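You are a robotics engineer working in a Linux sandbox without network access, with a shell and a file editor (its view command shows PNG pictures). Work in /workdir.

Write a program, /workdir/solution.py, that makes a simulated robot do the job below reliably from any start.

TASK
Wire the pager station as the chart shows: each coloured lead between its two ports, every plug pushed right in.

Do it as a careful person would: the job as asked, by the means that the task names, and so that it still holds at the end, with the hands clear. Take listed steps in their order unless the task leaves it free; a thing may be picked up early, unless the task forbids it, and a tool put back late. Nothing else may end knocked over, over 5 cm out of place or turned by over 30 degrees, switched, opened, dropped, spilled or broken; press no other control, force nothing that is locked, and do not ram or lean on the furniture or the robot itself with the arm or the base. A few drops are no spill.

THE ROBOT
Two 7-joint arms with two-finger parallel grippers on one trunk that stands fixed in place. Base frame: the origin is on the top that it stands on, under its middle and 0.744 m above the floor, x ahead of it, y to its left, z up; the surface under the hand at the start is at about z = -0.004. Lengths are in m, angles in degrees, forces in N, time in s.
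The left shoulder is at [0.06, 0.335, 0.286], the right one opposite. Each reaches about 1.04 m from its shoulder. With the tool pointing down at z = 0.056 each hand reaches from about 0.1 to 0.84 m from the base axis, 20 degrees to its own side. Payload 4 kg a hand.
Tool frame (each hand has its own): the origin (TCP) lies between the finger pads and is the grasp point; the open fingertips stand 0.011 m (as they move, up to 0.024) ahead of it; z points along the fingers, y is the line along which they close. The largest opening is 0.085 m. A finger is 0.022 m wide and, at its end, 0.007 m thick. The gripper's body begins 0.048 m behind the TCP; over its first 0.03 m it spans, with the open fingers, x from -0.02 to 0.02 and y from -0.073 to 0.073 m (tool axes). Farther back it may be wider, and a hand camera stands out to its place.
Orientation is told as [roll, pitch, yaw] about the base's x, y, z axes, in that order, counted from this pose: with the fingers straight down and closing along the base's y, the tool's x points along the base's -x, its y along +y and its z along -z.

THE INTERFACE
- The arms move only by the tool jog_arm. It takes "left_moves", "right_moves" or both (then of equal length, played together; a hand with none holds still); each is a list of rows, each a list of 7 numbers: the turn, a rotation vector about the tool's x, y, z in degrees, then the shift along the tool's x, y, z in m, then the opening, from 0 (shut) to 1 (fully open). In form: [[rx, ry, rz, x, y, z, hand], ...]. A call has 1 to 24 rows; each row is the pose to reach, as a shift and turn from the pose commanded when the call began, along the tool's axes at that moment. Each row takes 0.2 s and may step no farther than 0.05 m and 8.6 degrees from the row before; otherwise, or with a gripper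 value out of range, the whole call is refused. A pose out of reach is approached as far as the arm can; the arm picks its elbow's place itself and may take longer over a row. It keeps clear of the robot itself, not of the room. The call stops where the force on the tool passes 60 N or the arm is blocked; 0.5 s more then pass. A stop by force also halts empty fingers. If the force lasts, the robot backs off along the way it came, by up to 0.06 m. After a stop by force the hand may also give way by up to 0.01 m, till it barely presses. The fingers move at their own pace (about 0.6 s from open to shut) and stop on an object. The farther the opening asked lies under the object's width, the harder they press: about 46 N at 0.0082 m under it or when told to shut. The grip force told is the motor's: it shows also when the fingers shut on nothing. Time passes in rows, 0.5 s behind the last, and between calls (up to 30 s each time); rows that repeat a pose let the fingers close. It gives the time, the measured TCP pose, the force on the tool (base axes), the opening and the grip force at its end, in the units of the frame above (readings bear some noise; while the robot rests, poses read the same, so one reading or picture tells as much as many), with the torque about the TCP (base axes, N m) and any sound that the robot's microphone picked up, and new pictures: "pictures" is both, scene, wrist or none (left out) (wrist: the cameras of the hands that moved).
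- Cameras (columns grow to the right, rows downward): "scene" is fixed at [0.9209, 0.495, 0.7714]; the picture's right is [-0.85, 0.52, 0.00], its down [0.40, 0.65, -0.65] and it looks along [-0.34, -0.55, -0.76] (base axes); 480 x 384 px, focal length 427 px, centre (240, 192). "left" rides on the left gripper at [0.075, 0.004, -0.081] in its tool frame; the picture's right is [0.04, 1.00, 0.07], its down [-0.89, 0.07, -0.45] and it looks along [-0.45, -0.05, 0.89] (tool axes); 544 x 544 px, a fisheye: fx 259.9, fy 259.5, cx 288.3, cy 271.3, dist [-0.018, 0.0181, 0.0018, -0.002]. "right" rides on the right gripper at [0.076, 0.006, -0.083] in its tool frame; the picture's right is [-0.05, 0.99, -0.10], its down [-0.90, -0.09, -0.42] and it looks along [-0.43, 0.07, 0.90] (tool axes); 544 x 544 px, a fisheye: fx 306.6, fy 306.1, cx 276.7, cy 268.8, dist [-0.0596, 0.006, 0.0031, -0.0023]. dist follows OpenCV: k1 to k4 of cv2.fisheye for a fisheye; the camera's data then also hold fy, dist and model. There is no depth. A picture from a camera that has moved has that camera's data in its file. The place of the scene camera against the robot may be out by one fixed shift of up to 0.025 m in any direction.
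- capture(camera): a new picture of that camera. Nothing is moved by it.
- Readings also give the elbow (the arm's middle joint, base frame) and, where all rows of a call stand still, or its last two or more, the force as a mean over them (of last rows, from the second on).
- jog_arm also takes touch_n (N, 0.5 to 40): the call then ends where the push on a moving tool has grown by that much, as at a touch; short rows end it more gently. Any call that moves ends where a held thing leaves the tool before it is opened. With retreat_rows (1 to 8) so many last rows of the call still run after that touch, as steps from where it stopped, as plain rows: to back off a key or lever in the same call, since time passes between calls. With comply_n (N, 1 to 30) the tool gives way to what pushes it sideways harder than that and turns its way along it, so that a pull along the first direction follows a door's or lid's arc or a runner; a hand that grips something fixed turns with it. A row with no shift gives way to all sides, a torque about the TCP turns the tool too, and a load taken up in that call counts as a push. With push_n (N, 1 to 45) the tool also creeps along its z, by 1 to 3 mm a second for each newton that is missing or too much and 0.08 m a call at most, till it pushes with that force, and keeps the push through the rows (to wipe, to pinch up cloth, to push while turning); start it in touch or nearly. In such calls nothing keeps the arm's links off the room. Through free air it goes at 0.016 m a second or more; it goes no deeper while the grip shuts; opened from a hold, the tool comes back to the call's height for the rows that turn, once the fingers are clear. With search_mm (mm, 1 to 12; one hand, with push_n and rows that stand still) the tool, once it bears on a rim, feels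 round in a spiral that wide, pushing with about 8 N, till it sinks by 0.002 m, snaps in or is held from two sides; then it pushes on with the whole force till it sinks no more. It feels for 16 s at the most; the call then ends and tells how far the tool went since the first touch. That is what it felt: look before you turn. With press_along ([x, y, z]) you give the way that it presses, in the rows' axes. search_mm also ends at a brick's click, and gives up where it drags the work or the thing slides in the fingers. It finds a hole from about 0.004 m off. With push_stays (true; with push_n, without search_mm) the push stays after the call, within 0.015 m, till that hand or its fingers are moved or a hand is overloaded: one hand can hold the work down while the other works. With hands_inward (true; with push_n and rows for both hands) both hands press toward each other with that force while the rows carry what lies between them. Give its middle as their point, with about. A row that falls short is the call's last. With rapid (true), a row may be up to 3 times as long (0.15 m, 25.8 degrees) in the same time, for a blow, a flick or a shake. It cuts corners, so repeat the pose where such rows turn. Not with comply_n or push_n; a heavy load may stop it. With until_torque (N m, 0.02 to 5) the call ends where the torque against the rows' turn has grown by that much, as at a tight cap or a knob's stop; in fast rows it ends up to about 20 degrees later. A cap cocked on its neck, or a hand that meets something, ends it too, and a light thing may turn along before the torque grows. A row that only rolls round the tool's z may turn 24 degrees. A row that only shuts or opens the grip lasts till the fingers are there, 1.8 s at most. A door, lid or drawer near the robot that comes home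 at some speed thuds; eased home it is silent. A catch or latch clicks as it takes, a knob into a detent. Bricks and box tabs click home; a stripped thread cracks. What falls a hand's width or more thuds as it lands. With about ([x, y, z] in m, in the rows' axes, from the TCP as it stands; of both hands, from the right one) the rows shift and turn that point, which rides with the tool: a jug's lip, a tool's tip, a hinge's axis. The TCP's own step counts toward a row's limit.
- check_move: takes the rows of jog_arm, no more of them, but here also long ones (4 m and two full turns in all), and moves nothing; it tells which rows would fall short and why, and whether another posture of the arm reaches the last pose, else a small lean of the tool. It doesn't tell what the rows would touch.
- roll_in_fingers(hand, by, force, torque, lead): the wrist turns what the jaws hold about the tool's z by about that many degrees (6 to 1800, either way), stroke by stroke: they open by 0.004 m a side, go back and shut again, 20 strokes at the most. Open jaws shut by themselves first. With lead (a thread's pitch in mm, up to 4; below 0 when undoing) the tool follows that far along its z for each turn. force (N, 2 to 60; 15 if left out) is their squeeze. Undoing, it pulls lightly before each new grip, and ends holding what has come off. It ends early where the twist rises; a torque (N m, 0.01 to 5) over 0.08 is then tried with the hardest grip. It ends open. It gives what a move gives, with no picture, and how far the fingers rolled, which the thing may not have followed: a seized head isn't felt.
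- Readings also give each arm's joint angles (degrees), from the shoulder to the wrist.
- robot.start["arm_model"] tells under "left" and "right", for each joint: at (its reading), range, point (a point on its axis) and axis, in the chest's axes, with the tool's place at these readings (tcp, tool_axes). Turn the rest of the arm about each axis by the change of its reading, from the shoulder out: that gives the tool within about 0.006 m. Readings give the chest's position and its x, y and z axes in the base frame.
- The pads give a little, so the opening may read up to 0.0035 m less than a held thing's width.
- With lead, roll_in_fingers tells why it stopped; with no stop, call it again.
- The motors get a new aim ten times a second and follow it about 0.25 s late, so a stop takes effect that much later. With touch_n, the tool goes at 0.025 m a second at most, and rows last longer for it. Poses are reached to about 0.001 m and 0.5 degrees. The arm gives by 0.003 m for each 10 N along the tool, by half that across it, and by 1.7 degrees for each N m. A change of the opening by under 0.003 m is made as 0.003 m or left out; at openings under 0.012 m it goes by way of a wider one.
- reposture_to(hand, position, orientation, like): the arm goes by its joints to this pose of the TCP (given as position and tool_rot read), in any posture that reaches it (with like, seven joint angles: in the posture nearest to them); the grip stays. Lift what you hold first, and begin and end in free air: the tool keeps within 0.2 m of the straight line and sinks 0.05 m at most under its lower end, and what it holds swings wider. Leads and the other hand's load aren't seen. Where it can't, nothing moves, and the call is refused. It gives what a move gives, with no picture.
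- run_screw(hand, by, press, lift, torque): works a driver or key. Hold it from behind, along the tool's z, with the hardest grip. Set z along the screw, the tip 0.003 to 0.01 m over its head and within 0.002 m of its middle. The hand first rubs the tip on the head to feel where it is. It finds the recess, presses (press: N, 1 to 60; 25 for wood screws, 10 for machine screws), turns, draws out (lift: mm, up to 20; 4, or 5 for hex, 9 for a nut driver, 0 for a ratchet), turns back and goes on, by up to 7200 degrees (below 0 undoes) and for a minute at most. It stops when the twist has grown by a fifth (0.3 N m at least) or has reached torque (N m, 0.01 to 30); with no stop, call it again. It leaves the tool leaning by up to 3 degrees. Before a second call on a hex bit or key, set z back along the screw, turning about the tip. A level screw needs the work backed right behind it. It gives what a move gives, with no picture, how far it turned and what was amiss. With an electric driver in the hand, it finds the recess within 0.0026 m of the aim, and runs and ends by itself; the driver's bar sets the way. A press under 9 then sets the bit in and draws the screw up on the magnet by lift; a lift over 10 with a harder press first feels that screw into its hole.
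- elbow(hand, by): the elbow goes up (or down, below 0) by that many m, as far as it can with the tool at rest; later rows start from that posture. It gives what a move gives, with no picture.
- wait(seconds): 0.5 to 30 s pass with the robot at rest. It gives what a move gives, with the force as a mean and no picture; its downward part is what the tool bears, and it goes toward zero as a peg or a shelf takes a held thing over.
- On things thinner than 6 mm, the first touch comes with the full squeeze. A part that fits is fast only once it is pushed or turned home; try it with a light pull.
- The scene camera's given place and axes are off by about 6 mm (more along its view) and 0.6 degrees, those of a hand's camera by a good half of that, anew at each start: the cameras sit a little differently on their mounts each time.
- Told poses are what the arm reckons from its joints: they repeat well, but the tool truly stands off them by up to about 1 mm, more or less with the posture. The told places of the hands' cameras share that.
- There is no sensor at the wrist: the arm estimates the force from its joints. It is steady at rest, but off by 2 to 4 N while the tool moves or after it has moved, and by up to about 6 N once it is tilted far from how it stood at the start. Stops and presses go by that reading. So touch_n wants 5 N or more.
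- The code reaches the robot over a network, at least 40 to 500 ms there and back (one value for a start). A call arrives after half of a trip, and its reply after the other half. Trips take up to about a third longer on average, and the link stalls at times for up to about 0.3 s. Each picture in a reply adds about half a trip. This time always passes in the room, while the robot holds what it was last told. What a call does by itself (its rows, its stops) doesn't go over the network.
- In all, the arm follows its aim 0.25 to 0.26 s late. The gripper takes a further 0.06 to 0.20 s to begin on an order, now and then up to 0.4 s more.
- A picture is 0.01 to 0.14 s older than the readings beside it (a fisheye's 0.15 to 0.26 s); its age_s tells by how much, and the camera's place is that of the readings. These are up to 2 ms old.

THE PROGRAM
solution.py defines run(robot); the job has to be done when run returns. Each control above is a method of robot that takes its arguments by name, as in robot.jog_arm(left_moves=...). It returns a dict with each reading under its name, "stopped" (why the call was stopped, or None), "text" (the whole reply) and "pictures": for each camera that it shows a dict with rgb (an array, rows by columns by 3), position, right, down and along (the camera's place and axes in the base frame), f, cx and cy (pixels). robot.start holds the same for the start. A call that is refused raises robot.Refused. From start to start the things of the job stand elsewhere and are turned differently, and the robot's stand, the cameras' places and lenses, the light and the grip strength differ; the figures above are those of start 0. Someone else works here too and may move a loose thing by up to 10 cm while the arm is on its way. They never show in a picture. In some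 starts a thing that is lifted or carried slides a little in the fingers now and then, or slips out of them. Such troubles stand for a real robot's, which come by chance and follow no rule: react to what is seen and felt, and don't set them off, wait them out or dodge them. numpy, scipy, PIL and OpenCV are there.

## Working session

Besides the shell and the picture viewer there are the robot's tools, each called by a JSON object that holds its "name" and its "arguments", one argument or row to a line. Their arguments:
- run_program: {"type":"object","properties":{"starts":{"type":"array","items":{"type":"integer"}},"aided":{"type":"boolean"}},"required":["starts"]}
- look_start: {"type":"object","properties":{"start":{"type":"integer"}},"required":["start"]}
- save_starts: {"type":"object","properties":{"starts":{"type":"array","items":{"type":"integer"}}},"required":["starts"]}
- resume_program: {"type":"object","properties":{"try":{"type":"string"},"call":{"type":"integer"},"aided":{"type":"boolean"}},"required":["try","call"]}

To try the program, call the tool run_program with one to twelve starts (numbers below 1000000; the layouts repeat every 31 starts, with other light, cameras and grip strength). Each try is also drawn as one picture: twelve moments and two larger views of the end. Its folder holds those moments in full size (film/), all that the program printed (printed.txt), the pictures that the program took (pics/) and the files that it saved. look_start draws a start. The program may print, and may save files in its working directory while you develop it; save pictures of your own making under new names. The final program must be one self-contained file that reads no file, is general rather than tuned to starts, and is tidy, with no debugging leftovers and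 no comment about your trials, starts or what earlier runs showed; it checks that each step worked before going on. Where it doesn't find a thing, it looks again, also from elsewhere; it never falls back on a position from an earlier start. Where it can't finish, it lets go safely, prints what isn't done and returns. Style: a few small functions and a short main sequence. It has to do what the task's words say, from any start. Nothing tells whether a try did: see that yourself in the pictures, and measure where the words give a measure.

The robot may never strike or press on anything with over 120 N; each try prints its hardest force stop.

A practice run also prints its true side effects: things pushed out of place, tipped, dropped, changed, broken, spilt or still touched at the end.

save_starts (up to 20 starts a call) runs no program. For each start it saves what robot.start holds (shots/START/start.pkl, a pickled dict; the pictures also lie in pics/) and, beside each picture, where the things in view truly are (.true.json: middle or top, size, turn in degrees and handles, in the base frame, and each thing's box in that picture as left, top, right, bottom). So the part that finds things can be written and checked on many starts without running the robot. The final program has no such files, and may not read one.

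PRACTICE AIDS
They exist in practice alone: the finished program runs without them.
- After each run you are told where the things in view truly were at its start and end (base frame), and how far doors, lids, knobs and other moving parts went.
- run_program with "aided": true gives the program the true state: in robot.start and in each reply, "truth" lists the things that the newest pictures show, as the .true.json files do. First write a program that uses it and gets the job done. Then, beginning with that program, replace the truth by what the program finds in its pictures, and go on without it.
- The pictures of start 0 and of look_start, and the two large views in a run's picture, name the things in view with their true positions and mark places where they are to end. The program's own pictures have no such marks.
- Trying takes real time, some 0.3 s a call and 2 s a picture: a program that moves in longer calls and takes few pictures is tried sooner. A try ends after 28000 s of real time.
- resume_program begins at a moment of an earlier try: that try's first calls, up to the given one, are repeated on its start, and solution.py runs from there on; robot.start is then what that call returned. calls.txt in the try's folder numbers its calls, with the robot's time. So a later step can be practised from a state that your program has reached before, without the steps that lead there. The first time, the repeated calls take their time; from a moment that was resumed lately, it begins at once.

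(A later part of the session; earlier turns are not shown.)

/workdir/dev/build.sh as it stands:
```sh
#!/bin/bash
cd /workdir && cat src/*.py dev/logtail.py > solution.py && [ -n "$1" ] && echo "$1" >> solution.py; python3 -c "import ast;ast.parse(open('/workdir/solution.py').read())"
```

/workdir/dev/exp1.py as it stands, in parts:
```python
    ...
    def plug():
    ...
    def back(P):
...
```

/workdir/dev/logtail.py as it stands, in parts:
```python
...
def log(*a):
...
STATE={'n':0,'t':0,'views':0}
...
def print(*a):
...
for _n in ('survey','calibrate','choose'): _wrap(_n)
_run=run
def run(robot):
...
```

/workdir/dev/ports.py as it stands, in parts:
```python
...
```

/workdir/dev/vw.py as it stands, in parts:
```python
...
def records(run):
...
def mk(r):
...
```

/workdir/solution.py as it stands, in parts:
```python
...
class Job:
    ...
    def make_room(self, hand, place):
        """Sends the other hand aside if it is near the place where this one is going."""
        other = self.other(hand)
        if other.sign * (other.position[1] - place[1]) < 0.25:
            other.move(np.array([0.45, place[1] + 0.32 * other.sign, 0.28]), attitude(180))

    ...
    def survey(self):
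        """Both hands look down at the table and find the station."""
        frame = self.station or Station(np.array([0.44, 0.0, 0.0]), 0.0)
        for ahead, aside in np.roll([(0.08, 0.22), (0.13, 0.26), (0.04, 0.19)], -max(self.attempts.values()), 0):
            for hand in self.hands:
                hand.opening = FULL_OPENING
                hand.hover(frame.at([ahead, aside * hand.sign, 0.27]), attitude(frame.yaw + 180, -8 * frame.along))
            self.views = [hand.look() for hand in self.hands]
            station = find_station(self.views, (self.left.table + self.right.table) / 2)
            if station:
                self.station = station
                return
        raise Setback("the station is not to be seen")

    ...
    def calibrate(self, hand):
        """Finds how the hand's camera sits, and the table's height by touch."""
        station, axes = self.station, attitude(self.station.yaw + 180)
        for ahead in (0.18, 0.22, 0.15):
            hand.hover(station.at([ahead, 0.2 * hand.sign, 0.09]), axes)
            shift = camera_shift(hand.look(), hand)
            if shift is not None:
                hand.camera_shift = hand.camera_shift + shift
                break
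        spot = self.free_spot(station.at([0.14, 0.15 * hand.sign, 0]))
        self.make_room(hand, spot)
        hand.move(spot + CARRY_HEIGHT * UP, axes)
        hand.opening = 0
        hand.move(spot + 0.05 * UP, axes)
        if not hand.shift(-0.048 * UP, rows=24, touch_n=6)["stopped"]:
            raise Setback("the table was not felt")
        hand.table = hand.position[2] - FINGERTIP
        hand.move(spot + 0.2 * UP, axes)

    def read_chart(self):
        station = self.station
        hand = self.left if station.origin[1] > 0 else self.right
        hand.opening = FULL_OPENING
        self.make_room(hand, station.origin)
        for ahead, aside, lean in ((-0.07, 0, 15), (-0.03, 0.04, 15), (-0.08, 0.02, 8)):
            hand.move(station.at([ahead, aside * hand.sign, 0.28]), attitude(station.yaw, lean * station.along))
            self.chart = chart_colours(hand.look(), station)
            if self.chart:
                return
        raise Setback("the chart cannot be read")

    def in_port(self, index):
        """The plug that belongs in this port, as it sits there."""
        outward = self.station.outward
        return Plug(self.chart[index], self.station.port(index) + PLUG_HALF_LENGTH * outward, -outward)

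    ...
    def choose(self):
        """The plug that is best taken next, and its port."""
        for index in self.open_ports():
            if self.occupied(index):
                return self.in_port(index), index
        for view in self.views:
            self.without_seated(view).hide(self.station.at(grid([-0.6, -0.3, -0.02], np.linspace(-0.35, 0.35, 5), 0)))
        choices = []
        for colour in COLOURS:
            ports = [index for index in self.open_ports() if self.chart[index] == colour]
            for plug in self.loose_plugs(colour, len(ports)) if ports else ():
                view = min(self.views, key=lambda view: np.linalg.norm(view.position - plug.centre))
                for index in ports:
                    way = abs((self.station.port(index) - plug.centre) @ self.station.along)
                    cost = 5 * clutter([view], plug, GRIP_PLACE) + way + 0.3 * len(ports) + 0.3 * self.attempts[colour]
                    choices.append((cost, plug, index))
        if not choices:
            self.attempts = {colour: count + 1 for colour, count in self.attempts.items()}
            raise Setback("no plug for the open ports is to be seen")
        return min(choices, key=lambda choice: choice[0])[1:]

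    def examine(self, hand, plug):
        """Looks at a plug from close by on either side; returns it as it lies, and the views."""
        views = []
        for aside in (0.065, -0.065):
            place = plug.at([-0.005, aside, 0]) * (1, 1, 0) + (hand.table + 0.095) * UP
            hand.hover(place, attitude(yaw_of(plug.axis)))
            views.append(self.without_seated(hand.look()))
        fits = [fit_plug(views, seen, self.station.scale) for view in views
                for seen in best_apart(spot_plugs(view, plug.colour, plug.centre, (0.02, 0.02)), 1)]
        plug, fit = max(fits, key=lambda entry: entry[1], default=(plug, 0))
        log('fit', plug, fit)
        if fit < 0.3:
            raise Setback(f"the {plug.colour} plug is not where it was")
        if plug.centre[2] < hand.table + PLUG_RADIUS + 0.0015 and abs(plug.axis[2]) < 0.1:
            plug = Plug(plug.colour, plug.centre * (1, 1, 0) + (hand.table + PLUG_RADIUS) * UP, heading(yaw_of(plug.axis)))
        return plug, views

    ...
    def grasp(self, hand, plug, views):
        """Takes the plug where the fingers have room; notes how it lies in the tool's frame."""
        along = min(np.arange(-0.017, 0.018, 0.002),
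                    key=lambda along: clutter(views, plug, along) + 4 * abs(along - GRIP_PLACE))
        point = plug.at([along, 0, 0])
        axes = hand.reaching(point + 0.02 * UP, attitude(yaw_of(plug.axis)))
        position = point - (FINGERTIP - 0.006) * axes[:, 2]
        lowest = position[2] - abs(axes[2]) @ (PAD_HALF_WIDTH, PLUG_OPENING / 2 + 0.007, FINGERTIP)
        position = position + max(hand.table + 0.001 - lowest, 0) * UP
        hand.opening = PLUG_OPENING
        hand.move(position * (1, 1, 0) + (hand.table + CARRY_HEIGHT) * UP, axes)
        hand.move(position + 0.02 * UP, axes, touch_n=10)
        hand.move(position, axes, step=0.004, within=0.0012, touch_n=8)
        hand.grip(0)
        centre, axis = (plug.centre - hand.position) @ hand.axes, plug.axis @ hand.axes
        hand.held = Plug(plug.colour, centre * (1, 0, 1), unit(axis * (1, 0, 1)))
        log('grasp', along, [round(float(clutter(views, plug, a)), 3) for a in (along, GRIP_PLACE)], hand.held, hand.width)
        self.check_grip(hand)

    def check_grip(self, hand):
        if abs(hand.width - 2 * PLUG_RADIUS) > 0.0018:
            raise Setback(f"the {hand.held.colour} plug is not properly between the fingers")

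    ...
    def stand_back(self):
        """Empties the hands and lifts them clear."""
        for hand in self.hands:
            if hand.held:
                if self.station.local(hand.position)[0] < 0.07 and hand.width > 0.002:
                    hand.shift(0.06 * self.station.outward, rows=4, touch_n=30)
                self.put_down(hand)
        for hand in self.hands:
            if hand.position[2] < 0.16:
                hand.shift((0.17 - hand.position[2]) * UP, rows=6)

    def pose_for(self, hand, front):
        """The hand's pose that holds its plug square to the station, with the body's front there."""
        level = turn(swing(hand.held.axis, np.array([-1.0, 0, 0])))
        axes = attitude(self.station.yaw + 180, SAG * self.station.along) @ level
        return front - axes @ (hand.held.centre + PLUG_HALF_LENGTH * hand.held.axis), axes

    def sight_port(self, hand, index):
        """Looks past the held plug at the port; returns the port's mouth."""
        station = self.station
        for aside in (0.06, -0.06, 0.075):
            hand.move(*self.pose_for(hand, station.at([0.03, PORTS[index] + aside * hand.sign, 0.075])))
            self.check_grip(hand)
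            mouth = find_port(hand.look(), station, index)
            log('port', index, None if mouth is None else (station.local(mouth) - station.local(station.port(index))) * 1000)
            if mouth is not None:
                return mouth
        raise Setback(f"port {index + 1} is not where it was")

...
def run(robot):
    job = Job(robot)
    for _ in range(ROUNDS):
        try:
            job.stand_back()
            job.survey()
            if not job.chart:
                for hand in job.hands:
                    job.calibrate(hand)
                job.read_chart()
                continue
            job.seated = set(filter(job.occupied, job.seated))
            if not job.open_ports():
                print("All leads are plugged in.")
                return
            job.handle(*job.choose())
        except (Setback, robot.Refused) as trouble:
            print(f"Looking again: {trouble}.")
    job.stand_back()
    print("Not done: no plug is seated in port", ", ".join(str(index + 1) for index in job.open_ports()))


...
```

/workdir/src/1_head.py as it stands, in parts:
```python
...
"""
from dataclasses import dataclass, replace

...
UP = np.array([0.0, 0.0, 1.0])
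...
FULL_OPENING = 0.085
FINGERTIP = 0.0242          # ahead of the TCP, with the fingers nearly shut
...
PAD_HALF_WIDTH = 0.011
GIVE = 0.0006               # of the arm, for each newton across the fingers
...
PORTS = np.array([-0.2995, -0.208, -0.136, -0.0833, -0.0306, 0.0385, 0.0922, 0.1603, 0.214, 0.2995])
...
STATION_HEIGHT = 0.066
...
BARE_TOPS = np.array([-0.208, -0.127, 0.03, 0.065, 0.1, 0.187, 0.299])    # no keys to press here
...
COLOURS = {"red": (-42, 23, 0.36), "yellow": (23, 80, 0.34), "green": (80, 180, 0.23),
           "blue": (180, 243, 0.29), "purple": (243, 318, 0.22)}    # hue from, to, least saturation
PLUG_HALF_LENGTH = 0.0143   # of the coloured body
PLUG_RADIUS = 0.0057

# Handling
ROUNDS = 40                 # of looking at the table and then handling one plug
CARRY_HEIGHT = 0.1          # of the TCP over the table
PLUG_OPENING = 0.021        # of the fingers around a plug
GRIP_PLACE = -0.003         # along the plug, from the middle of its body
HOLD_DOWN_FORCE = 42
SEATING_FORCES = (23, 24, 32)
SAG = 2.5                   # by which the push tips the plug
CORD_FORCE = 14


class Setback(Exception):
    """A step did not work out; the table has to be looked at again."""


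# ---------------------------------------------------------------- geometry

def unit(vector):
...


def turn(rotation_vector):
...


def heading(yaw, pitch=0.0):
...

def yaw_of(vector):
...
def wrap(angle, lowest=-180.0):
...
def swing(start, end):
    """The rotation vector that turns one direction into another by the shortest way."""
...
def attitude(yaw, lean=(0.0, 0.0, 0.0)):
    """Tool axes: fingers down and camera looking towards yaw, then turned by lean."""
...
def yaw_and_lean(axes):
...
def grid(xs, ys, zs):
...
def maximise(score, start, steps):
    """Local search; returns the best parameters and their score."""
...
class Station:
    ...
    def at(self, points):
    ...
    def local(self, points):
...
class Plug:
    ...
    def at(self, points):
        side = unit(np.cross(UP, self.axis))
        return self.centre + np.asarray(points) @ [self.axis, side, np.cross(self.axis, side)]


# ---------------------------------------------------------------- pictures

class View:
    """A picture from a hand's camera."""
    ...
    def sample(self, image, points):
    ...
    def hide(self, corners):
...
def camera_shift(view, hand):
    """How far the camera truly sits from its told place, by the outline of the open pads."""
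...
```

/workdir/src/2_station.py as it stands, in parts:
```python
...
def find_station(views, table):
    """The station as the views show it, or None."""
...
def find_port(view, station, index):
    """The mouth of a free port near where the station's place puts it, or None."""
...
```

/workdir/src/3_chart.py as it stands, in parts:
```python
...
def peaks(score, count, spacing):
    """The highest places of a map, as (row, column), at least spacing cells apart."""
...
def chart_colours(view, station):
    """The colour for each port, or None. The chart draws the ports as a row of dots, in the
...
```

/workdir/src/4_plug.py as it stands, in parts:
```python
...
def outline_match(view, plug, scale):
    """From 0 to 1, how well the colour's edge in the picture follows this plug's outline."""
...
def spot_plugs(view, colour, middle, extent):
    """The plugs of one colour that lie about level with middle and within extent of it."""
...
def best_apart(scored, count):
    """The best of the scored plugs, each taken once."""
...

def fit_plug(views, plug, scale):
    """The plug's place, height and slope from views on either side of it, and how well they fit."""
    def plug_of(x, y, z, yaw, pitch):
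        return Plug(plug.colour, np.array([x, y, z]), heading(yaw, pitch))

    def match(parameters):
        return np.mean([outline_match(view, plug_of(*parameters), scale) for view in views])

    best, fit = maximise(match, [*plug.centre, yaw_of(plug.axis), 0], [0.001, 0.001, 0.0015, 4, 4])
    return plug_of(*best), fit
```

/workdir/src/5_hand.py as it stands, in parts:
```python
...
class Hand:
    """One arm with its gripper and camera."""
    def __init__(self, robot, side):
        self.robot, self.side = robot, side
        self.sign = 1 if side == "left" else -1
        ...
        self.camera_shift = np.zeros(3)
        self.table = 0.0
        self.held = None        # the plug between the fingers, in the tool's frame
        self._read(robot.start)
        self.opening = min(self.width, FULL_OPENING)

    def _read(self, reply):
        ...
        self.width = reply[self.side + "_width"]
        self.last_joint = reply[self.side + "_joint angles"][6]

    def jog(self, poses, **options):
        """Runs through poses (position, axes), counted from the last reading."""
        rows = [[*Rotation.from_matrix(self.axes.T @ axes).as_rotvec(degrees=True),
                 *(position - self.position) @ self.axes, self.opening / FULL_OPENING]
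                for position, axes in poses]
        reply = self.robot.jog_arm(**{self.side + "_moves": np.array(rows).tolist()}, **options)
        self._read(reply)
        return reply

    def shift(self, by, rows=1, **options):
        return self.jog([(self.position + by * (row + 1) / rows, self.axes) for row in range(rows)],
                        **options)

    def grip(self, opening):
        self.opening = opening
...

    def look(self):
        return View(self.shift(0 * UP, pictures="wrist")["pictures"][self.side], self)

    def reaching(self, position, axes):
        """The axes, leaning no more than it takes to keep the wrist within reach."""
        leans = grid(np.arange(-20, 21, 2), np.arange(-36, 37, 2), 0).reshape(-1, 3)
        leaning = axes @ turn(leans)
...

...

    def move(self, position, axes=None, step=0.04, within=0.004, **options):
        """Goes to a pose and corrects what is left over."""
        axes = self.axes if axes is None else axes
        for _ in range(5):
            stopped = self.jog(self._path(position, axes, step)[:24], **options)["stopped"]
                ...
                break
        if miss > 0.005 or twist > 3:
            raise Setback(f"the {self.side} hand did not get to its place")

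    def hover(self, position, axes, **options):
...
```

```bash
cd /workdir && cp -r src dev/src_v1 && python3 - <<'P'
import re
p='src/4_plug.py'; s=open(p).read()
i=s.index('def fit_plug')
s=s[:i]+'''def fit_plug(views, guesses, scale):
    """The plug that fits the views best, starting from the best of the guesses, and how well it fits."""
    def match(plug):
        return np.mean([outline_match(view, plug, scale) for view in views])

    def plug_of(x, y, z, yaw, pitch):
        return Plug(guess.colour, np.array([x, y, z]), heading(yaw, pitch))

    guess = max(guesses, key=match)
    start = [*guess.centre, yaw_of(guess.axis), np.degrees(np.arcsin(guess.axis[2]))]
    best, fit = maximise(lambda pose: match(plug_of(*pose)), start, [0.001, 0.001, 0.0015, 4, 4])
    return plug_of(*best), fit


def locate_plug(views, rough, station):
    """A plug's place, height and slope from two close views, and how well they fit."""
    fits = [(rough, 0.0)]
    heights = station.origin[2] + PLUG_RADIUS + np.arange(0, 0.055, 0.0025)
    for view in views:
        for seen in best_apart(spot_plugs(view, rough.colour, rough.centre, (0.05, 0.05)), 2):
            sight = view.position - seen.centre
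            centres = seen.centre + np.outer((heights - seen.centre[2]) / sight[2], sight)
            for way in (1, -1):
                guesses = [Plug(rough.colour, centre, way * unit(seen.axis + slope * unit(sight)))
                           for centre in centres for slope in (0, -0.4, 0.4)]
                fits.append(fit_plug(views, guesses, station.scale))
    return max(fits[1:] or fits, key=lambda fit: fit[1] - 5 * np.hypot(*(fit[0].centre - rough.centre)[:2]))


def clutter(view, plug, along):
    """How much of the room for the fingers is taken by leads, for a grip at this place on the plug."""
    beside = np.arange(0.009, 0.02, 0.001)
    room = plug.at(grid(along + np.arange(-0.013, 0.0131, 0.001), np.r_[-beside, beside], -0.002))
    return view.sample(view.leads, room).mean()


'''
open(p,'w').write(s)
P
cat > dev/loc.py <<'P'
import sys,time; sys.path.insert(0,'/workdir/dev')
from ports import *
import re
for run in sys.argv[1:]:
    R=[r for r in records(run) if r['tag']=='examine']
    k=float(re.findall(r'scale=(?:np.float64\()?([\d.]+)',open(run+'/log.txt').read())[-1])
    for a,b in zip(R[::2],R[1::2]):
        V=[mk(a),mk(b)]; mid=(a['position']+b['position'])/2; mid[2]=a['table']+PLUG_RADIUS
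        pl=min([t for t in b['truth'] if 'plug' in t['name']],key=lambda t:np.linalg.norm(np.array(t['centre'])[:2]-mid[:2]))
        t=time.time(); p,f=locate_plug(V,Plug(pl['name'].split()[0],mid,heading(0)),Station(np.array([0,0,a['table']]),0,k))
        print(run[-7:],b['n'],p.colour,round(f,2),((p.centre-pl['centre'])*1000).round(1),'z',round((pl['centre'][2]-a['table'])*1000),'yaw',round(wrap(yaw_of(p.axis)-pl['yaw']+90)),'pitch',round(np.degrees(np.arcsin(p.axis[2])),1),90-pl['tilt'],round(time.time()-t,1))
P
python3 dev/loc.py runs/011_start3 runs/011_start10 runs/011_start6
```

```text
_start3 33 green 0.79 [-1.6  0.9 -0.8] z 6 yaw -180 pitch 0.2 0 2.2
_start3 61 green 0.8 [-1.5  0.6 -1.1] z 6 yaw 180 pitch -0.7 0 1.1
_start3 89 yellow 0.74 [1.3 0.3 1.1] z 5 yaw 0 pitch 2.4 0 2.3
_start3 119 yellow 0.74 [ 2.  -0.2  0.3] z 5 yaw 0 pitch 2.8 0 1.2
_start3 147 purple 0.81 [ 1.8  0.6 -0.9] z 6 yaw 0 pitch -0.1 0 2.2
_start3 174 purple 0.84 [ 1.2  0.3 -0.2] z 6 yaw 180 pitch 0.2 0 1.1
_start3 203 blue 0.8 [-0.9  0.1 -2. ] z 7 yaw 1 pitch -0.4 0 2.6
_start3 234 blue 0.81 [-0.5  0.6 -1.1] z 7 yaw 1 pitch 0.0 0 1.2
_start3 262 red 0.79 [ 1.4  0.9 -1.8] z 7 yaw -3 pitch -0.5 0 2.2
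_start3 294 red 0.4 [-0.9  1.1 -0.7] z 6 yaw 0 pitch 1.6 0 0.8
_start3 316 red 0.45 [ 0.5  2.  -2.2] z 7 yaw 0 pitch -1.6 0 2.0
_start3 328 red 0.23 [13.8 40.6 -4.1] z 6 yaw 66 pitch 5.3 0 1.4
_start3 337 red 0.28 [-3.5 30.  35.8] z 6 yaw -94 pitch 19.7 0 1.5
_start3 349 red 0.35 [ 2.5  5.6 -1.5] z 6 yaw 179 pitch 5.6 0 2.0
_start3 358 red 0.25 [ 6.1 11.4 -1.6] z 6 yaw 0 pitch -0.2 0 1.9
_start3 367 red 0.44 [ 0.6  2.  -1.6] z 6 yaw 0 pitch 0.8 0 2.4
_start3 379 red 0.3 [ 3.   5.6 -1.3] z 6 yaw 177 pitch -5.9 0 1.5
_start3 388 red 0.22 [14.1 14.7 28.2] z 6 yaw -70 pitch -2.5 0 2.2
start10 31 green 0.74 [-1.2  0.6 -1.3] z 6 yaw -179 pitch -1.2 0 2.1
start10 64 green 0.74 [-0.5 -0.4 -1.9] z 6 yaw 180 pitch -2.0 0 1.1
start10 83 blue 0.8 [-0.7 -1.1 -1.3] z 6 yaw 0 pitch -0.6 0 2.4
start10 110 blue 0.74 [-1.3 -0.4 -1.9] z 6 yaw -1 pitch -0.1 0 1.2
start10 139 yellow 0.84 [ 1.3  0.1 -1.4] z 6 yaw 0 pitch -0.4 0 2.2
start10 167 yellow 0.81 [-1.8  0.9 -1.6] z 35 yaw 1 pitch 1.4 0 2.3
start10 177 purple 0.83 [ 0.8 -0.3 -1.1] z 6 yaw 1 pitch -0.2 0 2.2
start10 206 purple 0.83 [ 0.7 -0.6 -1.3] z 6 yaw 0 pitch -0.5 0 1.1
start10 235 yellow 0.8 [-1.7  0.9 -1.2] z 35 yaw 2 pitch 1.7 -1 1.7
start10 252 green 0.41 [ 7.1  8.9 -9.6] z 35 yaw -86 pitch -23.6 -32 2.4
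start10 262 red 0.69 [ 0.8 -1.4 -1.8] z 6 yaw 0 pitch -3.9 0 2.3
start10 291 red 0.6 [ 0.4 -2.  -3.5] z 6 yaw 180 pitch -5.2 0 1.2
start10 323 green 0.61 [ 0.6 -0.3 -3.8] z 33 yaw 63 pitch 30.9 -37 2.9
start10 332 yellow 0.84 [-1.1  1.  -1.6] z 6 yaw -1 pitch -0.5 0 1.0
start10 361 yellow 0.84 [ 1.4  1.2 -1. ] z 6 yaw 0 pitch -0.5 0 1.3
start10 378 yellow 0.85 [ 0.2  0.9 -1. ] z 6 yaw 0 pitch -0.2 0 1.1
start10 405 green 0.46 [3.6 0.4 0.8] z 32 yaw 49 pitch 10.9 -36 2.7
start10 414 yellow 0.81 [ -9.4 -66.3  -1.3] z 35 yaw 0 pitch 2.6 0 2.3
start10 423 yellow 0.78 [-1.1  0.5 -1.4] z 35 yaw 2 pitch 2.1 -1 1.1
_start6 31 yellow 0.81 [ 0.5  1.6 -1.8] z 6 yaw 0 pitch -0.3 0 2.7
_start6 58 yellow 0.81 [ 0.4  0.8 -1.4] z 6 yaw 1 pitch 0.1 0 1.2
_start6 87 green 0.81 [-1.4 -2.2 -0.5] z 6 yaw 0 pitch -1.7 0 2.1
_start6 121 green 0.82 [-0.6 -2.1 -0.9] z 6 yaw 0 pitch -1.2 0 1.1
_start6 148 blue 0.86 [-2.7  0.  -0.4] z 6 yaw 180 pitch -0.6 0 1.5
_start6 175 blue 0.88 [-2.1  0.7 -0.3] z 6 yaw 180 pitch -0.5 0 1.1
_start6 251 blue 0.83 [ 2.  -0.   0.8] z 33 yaw 175 pitch 2.4 -2 1.9
_start6 268 blue 0.85 [2.5 0.5 0.3] z 34 yaw 178 pitch 2.3 -1 1.9
_start6 285 blue 0.84 [1.9 1.2 0.3] z 34 yaw 178 pitch 1.9 -1 1.9
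_start6 302 blue 0.86 [ 2.   0.4 -0.4] z 34 yaw 177 pitch 1.7 -1 1.8
_start6 320 green 0.86 [2.3 1.3 0.3] z 34 yaw 2 pitch 0.4 0 1.1
_start6 338 green 0.78 [ 2.4 -0.4  0.3] z 7 yaw -15 pitch -8.2 7 1.1
_start6 370 purple 0.79 [ 1.4  0.4 -0.9] z 6 yaw 180 pitch -0.7 0 2.2
_start6 398 purple 0.73 [ 0.3  1.2 -2.2] z 6 yaw -180 pitch 0.3 0 1.1
_start6 440 red 0.79 [-0.2 -0.5 -0.7] z 6 yaw 0 pitch -1.0 0 2.0
_start6 469 red 0.79 [-0.2  0.5 -0.9] z 6 yaw 0 pitch -2.4 0 1.1
_start6 497 blue 0.81 [ 2.  -2.   0.8] z 8 yaw -150 pitch -15.4 14 1.1
```

```bash
cd /workdir && python3 - <<'P'
p='src/1_head.py'; s=open(p).read()
i=s.index('# Handling'); j=s.index('class Setback')
s=s[:i]+'''# Handling
ROUNDS = 45                 # of looking at the table and then handling one plug
SURVEY_PLACES = ((0.10, 0.22), (0.14, 0.27), (0.12, 0.16))      # ahead of the station, aside
CARRY_HEIGHT = 0.1          # of the TCP over the table
HANGING_HEIGHT = 0.49       # at which a whole lead hangs free
PLUG_OPENING = 0.021        # of the fingers around a plug
GRIP_PLACES = (-0.003, 0.006, -0.011)   # along the plug from the middle of its body, the best first
HOLD_DOWN_FORCE = 42
SEATING_FORCES = (23, 24, 32)
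SAG = 2.5                   # by which the push tips the plug
TOUCH = 8
CORD_FORCE = 11             # the most that a carried lead may pull
FREEING_FORCE = 25          # the same for one that is caught under the station
UNPLUGGING_FORCE = 38


'''+s[j:]
open(p,'w').write(s)

p='src/5_hand.py'; s=open(p).read()
s=s.replace('''        self.held = None        # the plug between the fingers, in the tool's frame
''','''        self.held = None        # the plug between the fingers, in the tool's frame
        self.sounds = ""
''')
s=s.replace('''        self.last_joint = reply[self.side + "_joint angles"][6]
''','''        self.last_joint = reply[self.side + "_joint angles"][6]
        self.sounds += str(reply.get("heard") or "")

    def heard(self, sound):
        """Whether this sound came during the hand's moves since it was last asked for."""
        came, self.sounds = sound in self.sounds, self.sounds.replace(sound, "")
        return came

    @property
    def upright(self):
        """The tool's axes without their lean."""
        return attitude(yaw_and_lean(self.axes)[0])

    def over(self, place, height):
        return np.array([place[0], place[1], self.table + height])
''')
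s=s.replace('''    def look(self):''','''    def relax(self, free):
        """Gives way until the force is back at its free reading."""
        self.shift(GIVE * (self.force - free), rows=2)

    def withdraw(self):
        """Backs off along the fingers to well above the station."""
        rise = self.table + 0.18 - self.position[2]
        if rise > 0.01:
            self.shift(rise * self.axes[:, 2] / self.axes[2, 2], rows=6)

    def look(self):''')
s=s.replace("grid(np.arange(-20, 21, 2), np.arange(-36, 37, 2), 0)","grid(np.arange(-40, 41, 2), np.arange(-50, 51, 2), 0)")
s=s.replace('''    def move(self, position, axes=None, step=0.04, within=0.004, **options):
        """Goes to a pose and corrects what is left over."""
        axes = self.axes if axes is None else axes
''','''    def reach(self, position, axes, step=0.04, within=0.004, **options):
        """Goes to a pose and corrects what is left over; tells whether it got there."""
''')
s=s.replace('''        if miss > 0.005 or twist > 3:
            raise''','''        return miss < max(within, 0.005) and twist < 3

    def move(self, position, axes, **options):
        if not self.reach(position, axes, **options):
            raise''')
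open(p,'w').write(s)
P
cat > src/6_job.py <<'P'
# ---------------------------------------------------------------- looking at the table

class Bench:
    """The two hands, and what their cameras have told of the table."""

    def __init__(self, robot):
        self.hands = self.left, self.right = Hand(robot, "left"), Hand(robot, "right")
        self.station = self.chart = None
        self.views = []
        self.seated = set()     # ports whose plug is pushed home
        self.laid = {}          # for each lead that was lifted clear, where its far end was laid
        self.tried = []         # plugs gone for since the last one was seated

    def other(self, hand):
        return self.left if hand is self.right else self.right

    def hand_for(self, port):
        return self.left if PORTS[port] > 0.06 else self.right

    def open_ports(self, colour=None):
        return [port for port in range(len(PORTS))
                if port not in self.seated and (not colour or colour == self.chart[port])]

    def tries(self, plug):
        return sum(np.linalg.norm(plug.centre - other.centre) < 0.02 for other in self.tried)

    def make_room(self, hand, place):
        """Sends the other hand aside if it is near the place where this one is going."""
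        other = self.other(hand)
        if other.sign * (other.position[1] - place[1]) < 0.27:
            other.withdraw()
            other.hover(np.array([0.45, place[1] + 0.34 * other.sign, 0.26]), attitude(180))

    def survey(self):
        """Both hands look down at the table and find the station."""
        frame = self.station or Station(np.array([0.44, 0.0, 0.0]), 0.0)
        for ahead, aside in np.roll(SURVEY_PLACES, -len(self.tried), axis=0):
            for hand in sorted(self.hands, key=lambda hand: hand.sign * frame.local(hand.position)[1]):
                hand.hover(frame.at([ahead, aside * hand.sign, 0.27]),
                           attitude(frame.yaw + 180, -8 * frame.along))
                hand.opening = FULL_OPENING
            self.views = [hand.look() for hand in self.hands]
            station = find_station(self.views, (self.left.table + self.right.table) / 2)
            if station:
                self.station = station
                return
        raise Setback("the station is not to be seen")

    def free_spot(self, near, hands, colour=None):
        """A place on the table near another, in easy reach, and clear of leads of other colours."""
        step = 0.002
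        area = self.station.at(grid(np.arange(0.04, 0.27, step), np.arange(-0.45, 0.45, step), 0))
        taken = np.max([view.sample((view.leads - view.colours.get(colour, 0)) * view.visible, area)
                        for view in self.views], axis=0) > 0.3
        if colour in self.laid:
            taken |= np.linalg.norm(area - self.laid[colour], axis=-1) < 0.04
        room = ndimage.distance_transform_edt(np.pad(~taken, 1), step)[1:-1, 1:-1]
        way = np.linalg.norm(area - near, axis=-1)
        stretch = sum(np.maximum(np.linalg.norm((area - hand.shoulder)[..., :2], axis=-1), 0.65)
                      for hand in hands)
        return area[peaks(np.minimum(room, 0.06) - 1.5 * way ** 2 - stretch, 1, 1)[0]]

    def calibrate(self, hand):
        """Finds how the hand's camera sits, and the table's height by touch."""
        station, axes = self.station, attitude(self.station.yaw + 180)
        for ahead in (0.18, 0.22, 0.15):
            hand.hover(station.at([ahead, 0.2 * hand.sign, 0.09]), axes)
            shift = camera_shift(hand.look(), hand)
            if shift is not None:
                hand.camera_shift = hand.camera_shift + shift
                break
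        spot = self.free_spot(station.at([0.14, 0.18 * hand.sign, 0]), [hand])
        self.make_room(hand, spot)
        hand.move(spot + CARRY_HEIGHT * UP, axes)
        hand.opening = 0
        hand.move(spot + 0.05 * UP, axes)
        if not hand.shift(-0.048 * UP, rows=24, touch_n=6)["stopped"]:
            raise Setback("the table was not felt")
        hand.table = hand.position[2] - FINGERTIP
        hand.withdraw()

    def read_chart(self):
        station = self.station
        hand = self.left if station.origin[1] > 0 else self.right
        hand.opening = FULL_OPENING
        self.make_room(hand, station.origin)
        for ahead, aside, lean in ((-0.07, 0, 15), (-0.03, 0.04, 15), (-0.08, 0.02, 8)):
            hand.move(station.at([ahead, aside * hand.sign, 0.28]),
                      attitude(station.yaw, lean * station.along))
            self.chart = chart_colours(hand.look(), station)
            if self.chart:
                return
        raise Setback("the chart cannot be read")

    def in_port(self, port):
        """The plug that belongs in this port, as it sits there."""
        outward = self.station.outward
        return Plug(self.chart[port], self.station.port(port) + PLUG_HALF_LENGTH * outward, -outward)

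    def port_of(self, plug):
        """The port that this plug sticks in, or None."""
        return next((port for port in range(len(PORTS)) if plug.axis @ self.station.outward < -0.9
                     and np.linalg.norm(plug.centre - self.in_port(port).centre) < 0.013), None)

    def filled(self, port):
        """From 0 to 1, how much of the right plug is seen in this port."""
        plug, body = self.in_port(port), grid(np.linspace(-0.011, 0.005, 6), [-0.003, 0, 0.003], 0)
        return max(view.sample(view.colours[plug.colour], plug.at(body + (0, aside, 0))).mean()
                   for view in [self.nearest_view(plug)] for aside in (-0.003, 0, 0.003))

    def nearest_view(self, plug):
        return min(self.views, key=lambda view: np.linalg.norm(view.position - plug.centre))

    def check_seated(self):
        """Strikes off plugs that have left their ports; after a pop, each has to be pressed again."""
        if any([hand.heard("pop") for hand in self.hands]):
            log('POP')
            self.seated.clear()
        log('filled', [round(float(self.filled(port)), 2) for port in range(10)])
        self.seated = {port for port in self.seated if self.filled(port) > 0.35}

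    def without_seated(self, view, but=None):
        for port in self.seated - {but}:
            view.hide(self.in_port(port).at(grid([-0.024, 0.05], [-0.008, 0.008], [-0.004, 0.004])))
        return view

    def loose_plugs(self, colour):
        middle = self.station.at([0.2, 0, PLUG_RADIUS])
        found = [(score - 0.5 * np.linalg.norm(plug.centre - view.position), plug) for view in self.views
                 for score, plug in spot_plugs(view, colour, middle, (0.33, 0.62))]
        return best_apart(found, len(self.open_ports(colour)))

    def effort(self, plug, port):
        """Low for a plug that lies free; leads near the station go before others can cover them."""
        ahead, aside, _ = self.station.local(plug.centre)
        return (5 * clutter(self.nearest_view(plug), plug, GRIP_PLACES[0]) + 3 * ahead
                + 0.5 * abs(aside - PORTS[port]) + 0.5 * self.tries(plug) - (plug.colour in self.laid))

    def choose(self):
        """The plug that is best taken next, and its port. A lead is finished before another is begun;
        if its loose end cannot be had, it is taken again by its plugged end."""
        for port in self.open_ports():
            if self.filled(port) > 0.65 and self.tries(self.in_port(port)) < 3:
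                return self.in_port(port), port
        begun = [port for port in self.seated if self.open_ports(self.chart[port])]
        if begun and len(self.tried) % 4 == 3:
            return self.in_port(begun[0]), begun[0]
        behind = self.station.at(grid([-0.6, -0.3, -0.02], np.linspace(-0.35, 0.35, 5), 0))
        for view in self.views:
            self.without_seated(view).hide(behind)
        colours = [self.chart[port] for port in begun if len(self.tried) < 8] or COLOURS
        choices = [(plug, port) for colour in filter(self.open_ports, colours)
                   for plug in self.loose_plugs(colour) for port in self.open_ports(colour)]
        if not choices:
            self.tried.append(Plug("", np.zeros(3), UP))
            raise Setback("no plug for the open ports is to be seen")
        return min(choices, key=lambda choice: self.effort(*choice))

    def examine(self, hand, rough):
        """Looks at a plug from close by; returns it as it lies, how well that fits, and the top view."""
        roomy = self.station.at([0.17, 0.3 * hand.sign, 0])
        beside = min(rough.at([[-0.005, 0.1, 0.09], [-0.005, -0.1, 0.09]]),
                     key=lambda place: np.linalg.norm(place - roomy))
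        views = []
        for place in (beside, rough.at([-0.005, 0, 0.09])):
            hand.hover(place, attitude(yaw_of(rough.axis)))
            views.append(self.without_seated(hand.look(), but=self.port_of(rough)))
        plug, fit = locate_plug(views, rough, self.station)
        log('fit', plug, fit)
        if fit < 0.37:
            raise Setback(f"the {plug.colour} plug is not where it was")
        if plug.centre[2] < hand.table + PLUG_RADIUS + 0.0015 and abs(plug.axis[2]) < 0.1:
            plug = Plug(plug.colour, hand.over(plug.centre, PLUG_RADIUS), heading(yaw_of(plug.axis)))
        return plug, fit, views[1]


# ---------------------------------------------------------------- holding the station

def touch_station(hand, station, beside, ahead, height, way):
    """Brings the shut fingertips against a bare part of the station, to this hand's side of a place."""
    aside = min(BARE_TOPS, key=lambda y: abs(y - beside) + (hand.sign * (y - beside) < 0.105))
    if hand.sign * (aside - beside) < 0.105:
        raise Setback("there is no room to hold the station")
    axes = attitude(station.yaw + 180, -20 * hand.sign * station.outward)
    near = station.at([ahead, aside, height]) - FINGERTIP * axes[:, 2] - 0.015 * way
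    hand.opening = 0
    hand.move(hand.over(near + 0.03 * hand.sign * station.along, 0.18), axes)
    hand.move(near, axes, step=0.025)
    if not hand.shift(0.027 * way, rows=9, touch_n=TOUCH)["stopped"]:
        raise Setback("the station was not felt")
    log('touch', (hand.position - near - 0.015 * way) * 1000, hand.force)


def hold_down(hand, station, port):
    touch_station(hand, station, PORTS[port], -0.035, STATION_HEIGHT, -UP)
    hand.shift(0 * UP, rows=5, push_n=HOLD_DOWN_FORCE, push_stays=True,
               press_along=(-UP @ hand.axes).tolist())


def hold_back(hand, station, beside):
    touch_station(hand, station, beside, PAD_HALF_WIDTH, STATION_HEIGHT - 0.015, -station.outward)


# ---------------------------------------------------------------- handling leads

def grasp(hand, plug, view, wanted):
    """Takes the plug where the fingers have room; notes how it lies in the tool's frame."""
    along = min(np.arange(-0.017, 0.018, 0.002),
                key=lambda along: clutter(view, plug, along) + 4 * abs(along - wanted))
    point = plug.at([along, 0, 0])
    axes = hand.reaching(point + 0.02 * UP, attitude(yaw_of(plug.axis)))
    position = point - (FINGERTIP - 0.006) * axes[:, 2]
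    lowest = position[2] - abs(axes[2]) @ (PAD_HALF_WIDTH, PLUG_OPENING / 2 + 0.007, FINGERTIP)
    position = position + max(hand.table + 0.001 - lowest, 0) * UP
    hand.opening = PLUG_OPENING
    hand.move(position + 0.075 * UP, axes)
    hand.move(position + 0.02 * UP, axes, within=0.001, touch_n=TOUCH)
    hand.move(position, axes, step=0.004, within=0.0035, touch_n=TOUCH)
    miss = hand.position - position
    hand.grip(0)
    centre, axis = (plug.centre - hand.position) @ hand.axes, plug.axis @ hand.axes
    hand.held = Plug(plug.colour, centre * (1, 0, 1), unit(axis * (1, 0, 1)))
    log('grasp', along, [round(float(clutter(view, plug, a)), 3) for a in (along, wanted)], hand.held, hand.width, (miss * 1000).round(1))
    check_grip(hand)


def check_grip(hand):
    if abs(hand.width - 2 * PLUG_RADIUS) > 0.0018:
        raise Setback(f"the {hand.held.colour} plug is not properly between the fingers")


def check_slide(hand, view, scale):
    """Makes sure by a picture that the plug still lies in the fingers as it was taken."""
    check_grip(hand)
    plug = Plug(hand.held.colour, hand.position + hand.axes @ hand.held.centre, hand.axes @ hand.held.axis)
    (slide, _), match = maximise(lambda by: outline_match(view, replace(plug, centre=plug.at([*by, 0])), scale),
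                                 [0, 0], [0.002, 0.0005])
    log('slide', slide * 1000, match)
    if match < 0.33 or abs(slide) > 0.0035:
        raise Setback(f"the {plug.colour} plug has slid in the fingers")


def squarely_held(plug):
    """Whether this grip can push the plug home."""
    return -0.011 < plug.centre[0] < 0.0015 and plug.centre[2] < 0.0215 and abs(plug.axis[2]) < 0.15


def let_go(hand):
    hand.grip(PLUG_OPENING + 0.006)
    hand.held = None


def lift_clear(bench, hand):
    """Lifts a lead by its plug till it hangs free; tells whether it came easily. One that is caught
    under the station is drawn out while the other hand holds the station back."""
    station, axes = bench.station, hand.upright
    aside = station.local(hand.position)[1]
    aloft = station.at([0.15, aside, HANGING_HEIGHT])
    easy = hand.reach(aloft, hand.reaching(aloft, axes), touch_n=TOUCH)
    if not easy:
        log('caught', station.local(hand.position), hand.force)
        hold_back(bench.other(hand), station, aside - 0.02 * hand.sign)
        for place in (station.at([0.31, aside, 0.22]), aloft):
            hand.hover(place, axes, within=0.02, touch_n=FREEING_FORCE)
            log('pulled', hand.force)
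        bench.other(hand).shift(0.015 * station.outward)
    check_grip(hand)
    return easy


def lay_out(bench, hand, port):
    """Lowers a hanging lead so that its far plug comes to lie on a free spot."""
    station, colour = bench.station, hand.held.colour
    far_port = max(bench.open_ports(colour), key=lambda other: abs(other - port))
    spot = bench.free_spot(station.at([0.2, PORTS[port], 0]), {hand, bench.hand_for(far_port)}, colour)
    bench.laid[colour] = spot
    log('spot', station.local(spot))
    for place in (hand.position, spot, station.port(port)):
        bench.make_room(hand, place)
    for place in (hand.over(spot - 0.04 * station.outward, HANGING_HEIGHT),
                  station.at([0.06, PORTS[port], 0.25]), station.at([0.06, PORTS[port], CARRY_HEIGHT])):
        hand.hover(place, attitude(station.yaw + 180), step=0.015)
        snap(bench)


def carry(bench, hand, place, axes):
    """Takes the plug over a place, slowly, so that a caught cord is felt."""
    hand.move(hand.over(hand.position, CARRY_HEIGHT), hand.axes, touch_n=CORD_FORCE)
    bench.make_room(hand, place)
    hand.hover(hand.over(place, CARRY_HEIGHT), axes, touch_n=CORD_FORCE)


def put_down(bench, hand):
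    """Lays the held plug on a free spot near its port, or as near to that as its cord allows."""
    if hand.width > 0.002:
        colour = hand.held.colour
        port = (bench.open_ports(colour) or [bench.chart.index(colour)])[0]
        spot = bench.free_spot(bench.station.at([0.12, PORTS[port], 0]), {hand, bench.hand_for(port)}, colour)
        log('put down', bench.station.local(spot))
        hand.relax(0)
        with suppress(Setback):
            carry(bench, hand, spot, hand.upright)
        hand.relax(0)
        hand.reach(hand.over(hand.position, FINGERTIP + 0.004), hand.axes, touch_n=TOUCH)
    let_go(hand)


def stand_back(bench):
    """Empties the hands and lifts them clear."""
    for hand in sorted(bench.hands, key=lambda hand: hand.held is not None):
        if hand.held:
            put_down(bench, hand)
        hand.withdraw()


# ---------------------------------------------------------------- plugging

def pose_for(hand, station, front):
    """The hand's pose that holds its plug square to the station, with the body's front there."""
    level = turn(swing(hand.held.axis, np.array([-1.0, 0, 0])))
    axes = attitude(station.yaw + 180, SAG * station.along) @ level
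    return front - axes @ hand.held.front, axes


def sight_port(hand, station, port):
    """Looks past the held plug at the port; returns the port's mouth."""
    for aside in (0.06, -0.06, 0.075):
        place = station.at([0.03, PORTS[port] + aside * hand.sign, 0.075])
        hand.move(*pose_for(hand, station, place), touch_n=CORD_FORCE)
        view = hand.look()
        check_slide(hand, view, station.scale)
        mouth = find_port(view, station, port)
        log('port', port, None if mouth is None else (station.local(mouth) - station.local(station.port(port))) * 1000)
        if mouth is not None:
            return mouth
    raise Setback(f"port {port + 1} is not where it was")


def pushes(hand, station):
    """Feels for the hole, then pushes ever harder and rocks the plug; pauses after each step."""
    outward, free, front = station.outward, hand.force, hand.held.front.tolist()
    yield hand.shift(0 * UP, rows=3, push_n=SEATING_FORCES[0], search_mm=7, about=front,
                     press_along=(-outward @ hand.axes).tolist())
    for force in SEATING_FORCES[1:]:
        for _ in range(8):
            if (hand.force - free) @ outward < force:
                yield hand.shift(-0.0035 * outward)
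        for angle in np.repeat([2.5, -2.5, -2.5, 2.5], 4):
            yield hand.jog([(hand.position, turn(angle * station.along) @ hand.axes)], about=front)


def pull(hand, station, force):
    """Pulls the held plug away from the station with up to this force; tells whether it came."""
    free, start = hand.force, hand.position
    for _ in range(20):
        hand.shift(0.004 * station.outward)
        if (hand.position - start) @ station.outward > 0.025:
            return True
        if (free - hand.force) @ station.outward > force:
            break
    hand.relax(free)
    return False


def push_home(hand, station):
    """Pushes the held plug into the port ahead of it; tells whether it snapped in."""
    free, n = hand.force, STATE['n']
    hand.heard("snap")
    snapped = any(hand.heard("snap") for _ in pushes(hand, station))
    log('snap', snapped, STATE['n'] - n, hand.force)
    hand.relax(free)
    return snapped


def plug_in(bench, hand, port):
    station, colour = bench.station, hand.held.colour
    carry(bench, hand, station.at([0.06, PORTS[port], 0]), attitude(station.yaw + 180))
    mouth = sight_port(hand, station, port)
    hold_down(bench.other(hand), station, port)
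    position, axes = pose_for(hand, station, mouth + 0.026 * station.outward - 0.001 * UP)
    hand.move(position + 0.04 * UP + 0.005 * station.outward, axes)
    hand.move(position, axes, step=0.015, within=0.001)
    check_grip(hand)
    if push_home(hand, station):
        bench.seated.add(port)
        bench.tried.clear()
    elif pull(hand, station, TOUCH):
        raise Setback(f"the {colour} plug did not go into port {port + 1}")
    let_go(hand)


def press_again(bench, hand, port):
    """Pushes home a plug that already sticks in its port; one that was home holds a light pull."""
    hold_down(bench.other(hand), bench.station, port)
    if not push_home(hand, bench.station) and pull(hand, bench.station, TOUCH):
        raise Setback(f"the {hand.held.colour} plug was loose in port {port + 1}")
    bench.seated.add(port)
    bench.tried.clear()
    let_go(hand)


def unplug(bench, hand, port):
    hold_down(bench.other(hand), bench.station, port)
    came = pull(hand, bench.station, UNPLUGGING_FORCE)
    if hand.heard("pop") or came:
        bench.seated.discard(port)
    if not came:
        let_go(hand)
        raise Setback(f"the plug does not come out of port {port + 1}")
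    bench.laid.pop(hand.held.colour, None)
    bench.make_room(hand, hand.position)


def handle(bench, rough, port):
    """Takes a plug and plugs it in. From a doubtful grip it is left to be put down and taken anew."""
    own = bench.hand_for(port)
    hand = own if np.linalg.norm((rough.centre - own.shoulder)[:2]) < 0.85 else bench.other(own)
    wanted = GRIP_PLACES[bench.tries(rough) % len(GRIP_PLACES)]
    bench.tried.append(rough)
    bench.make_room(hand, rough.centre)
    plug, fit, view = bench.examine(hand, rough)
    sticks_in = bench.port_of(plug)
    grasp(hand, plug, view, wanted)
    if sticks_in == port and port not in bench.seated:
        return press_again(bench, hand, port)
    sure = hand is own and fit > 0.55 and sticks_in is None and squarely_held(hand.held)
    if sticks_in is not None:
        unplug(bench, hand, sticks_in)
    if plug.colour not in bench.laid:
        sure = lift_clear(bench, hand) and sure
        lay_out(bench, hand, port)
    if sure:
        plug_in(bench, hand, port)


def run(robot):
    bench = Bench(robot)
    for _ in range(ROUNDS):
        try:
            stand_back(bench)
            bench.survey()
            if not bench.chart:
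                for hand in bench.hands:
                    bench.calibrate(hand)
                bench.read_chart()
                continue
            bench.check_seated()
            if not bench.open_ports():
                print("All leads are plugged in.")
                return
            handle(bench, *bench.choose())
        except (Setback, robot.Refused) as trouble:
            print(f"Looking again: {trouble}.")
    stand_back(bench)
    print("Not done: no plug is seated in port", ", ".join(str(port + 1) for port in bench.open_ports()))
P
python3 - <<'P'
p='/workdir/src/1_head.py'; s=open(p).read()
s=s.replace("from dataclasses import","from contextlib import suppress\nfrom dataclasses import")
s=s.replace('''        return self.centre + np.asarray(points) @ [self.axis, side, np.cross(self.axis, side)]
''','''        return self.centre + np.asarray(points) @ [self.axis, side, np.cross(self.axis, side)]

    @property
    def front(self):
        return self.centre + PLUG_HALF_LENGTH * self.axis
''')
open(p,'w').write(s)
p='/workdir/dev/logtail.py'; s=open(p).read()
s=s.replace('Job','Bench')
s=s.replace("_run=run","""def snap(bench):
    p=bench.left.robot.capture(camera='scene')['pictures']['scene']['rgb']; cv2.imwrite('s_%03d.png'%STATE['n'],p[...,::-1])
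_run=run""")
open(p,'w').write(s)
P
dev/build.sh "ROUNDS=18"; grep -n "heard" runs/011_start0/moves.txt | head -2 | cut -c1-900; grep -h "commanded pose" runs/011_start0/moves.txt | head -1 | cut -c150-700
```

```text
46:46 t=110.2 l n=3 [0.4408 0.3022 0.0495] err=[-28.7  -1.9   1.3] [0.3, 0.1, -176.4] F=[ 0.1  0.5 -2. ] w=0.0108 J=[  6  34   4 118  -5  28  -2] {'push_n': 23, 'search_mm': 7, 'about': [-0.017541885496618476, -0.0, 0.019638743298315258], 'press_along': [-0.9991095381439039, 0.004938877139958224, 0.041901530789116154]} ['the left tool went since the first touch: [-0.0084, 0.0003, 0.0004]', 'heard: snap', 'stopped in row 3 (left hand): it sank and bears again, or is held from two sides; the commanded pose is now the measured one']
73:73 t=177.9 l n=3 [0.4464 0.217  0.0499] err=[-26.4  -2.6   2. ] [0.2, 0.3, -176.1] F=[ 1.5  0.5 -2.5] w=0.0108 J=[ 24  35  11 115 -12  31  -8] {'push_n': 23, 'search_mm': 7, 'about': [-0.0171643746272993, 0.0, 0.019739290107606455], 'press_along': [-0.9991935972107384, -0.0012637616089829714, 0.04013176048543635]} ['the left tool went since the first touch: [-0.0072, -0.0007, 0.001]', 'heard: snap', 'stopped in row 3 (left hand): it sank and bears again, or is held from two sides; the commanded pose is now the measured one']
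: 6} ["stopped in row 18 (left hand): the force on the tool changed by as much as was asked; the commanded pose now lies on the row's line, as far along as t"]
```

```bash
cd /workdir && dev/build.sh "ROUNDS=7"
```

```text
(no output)
```

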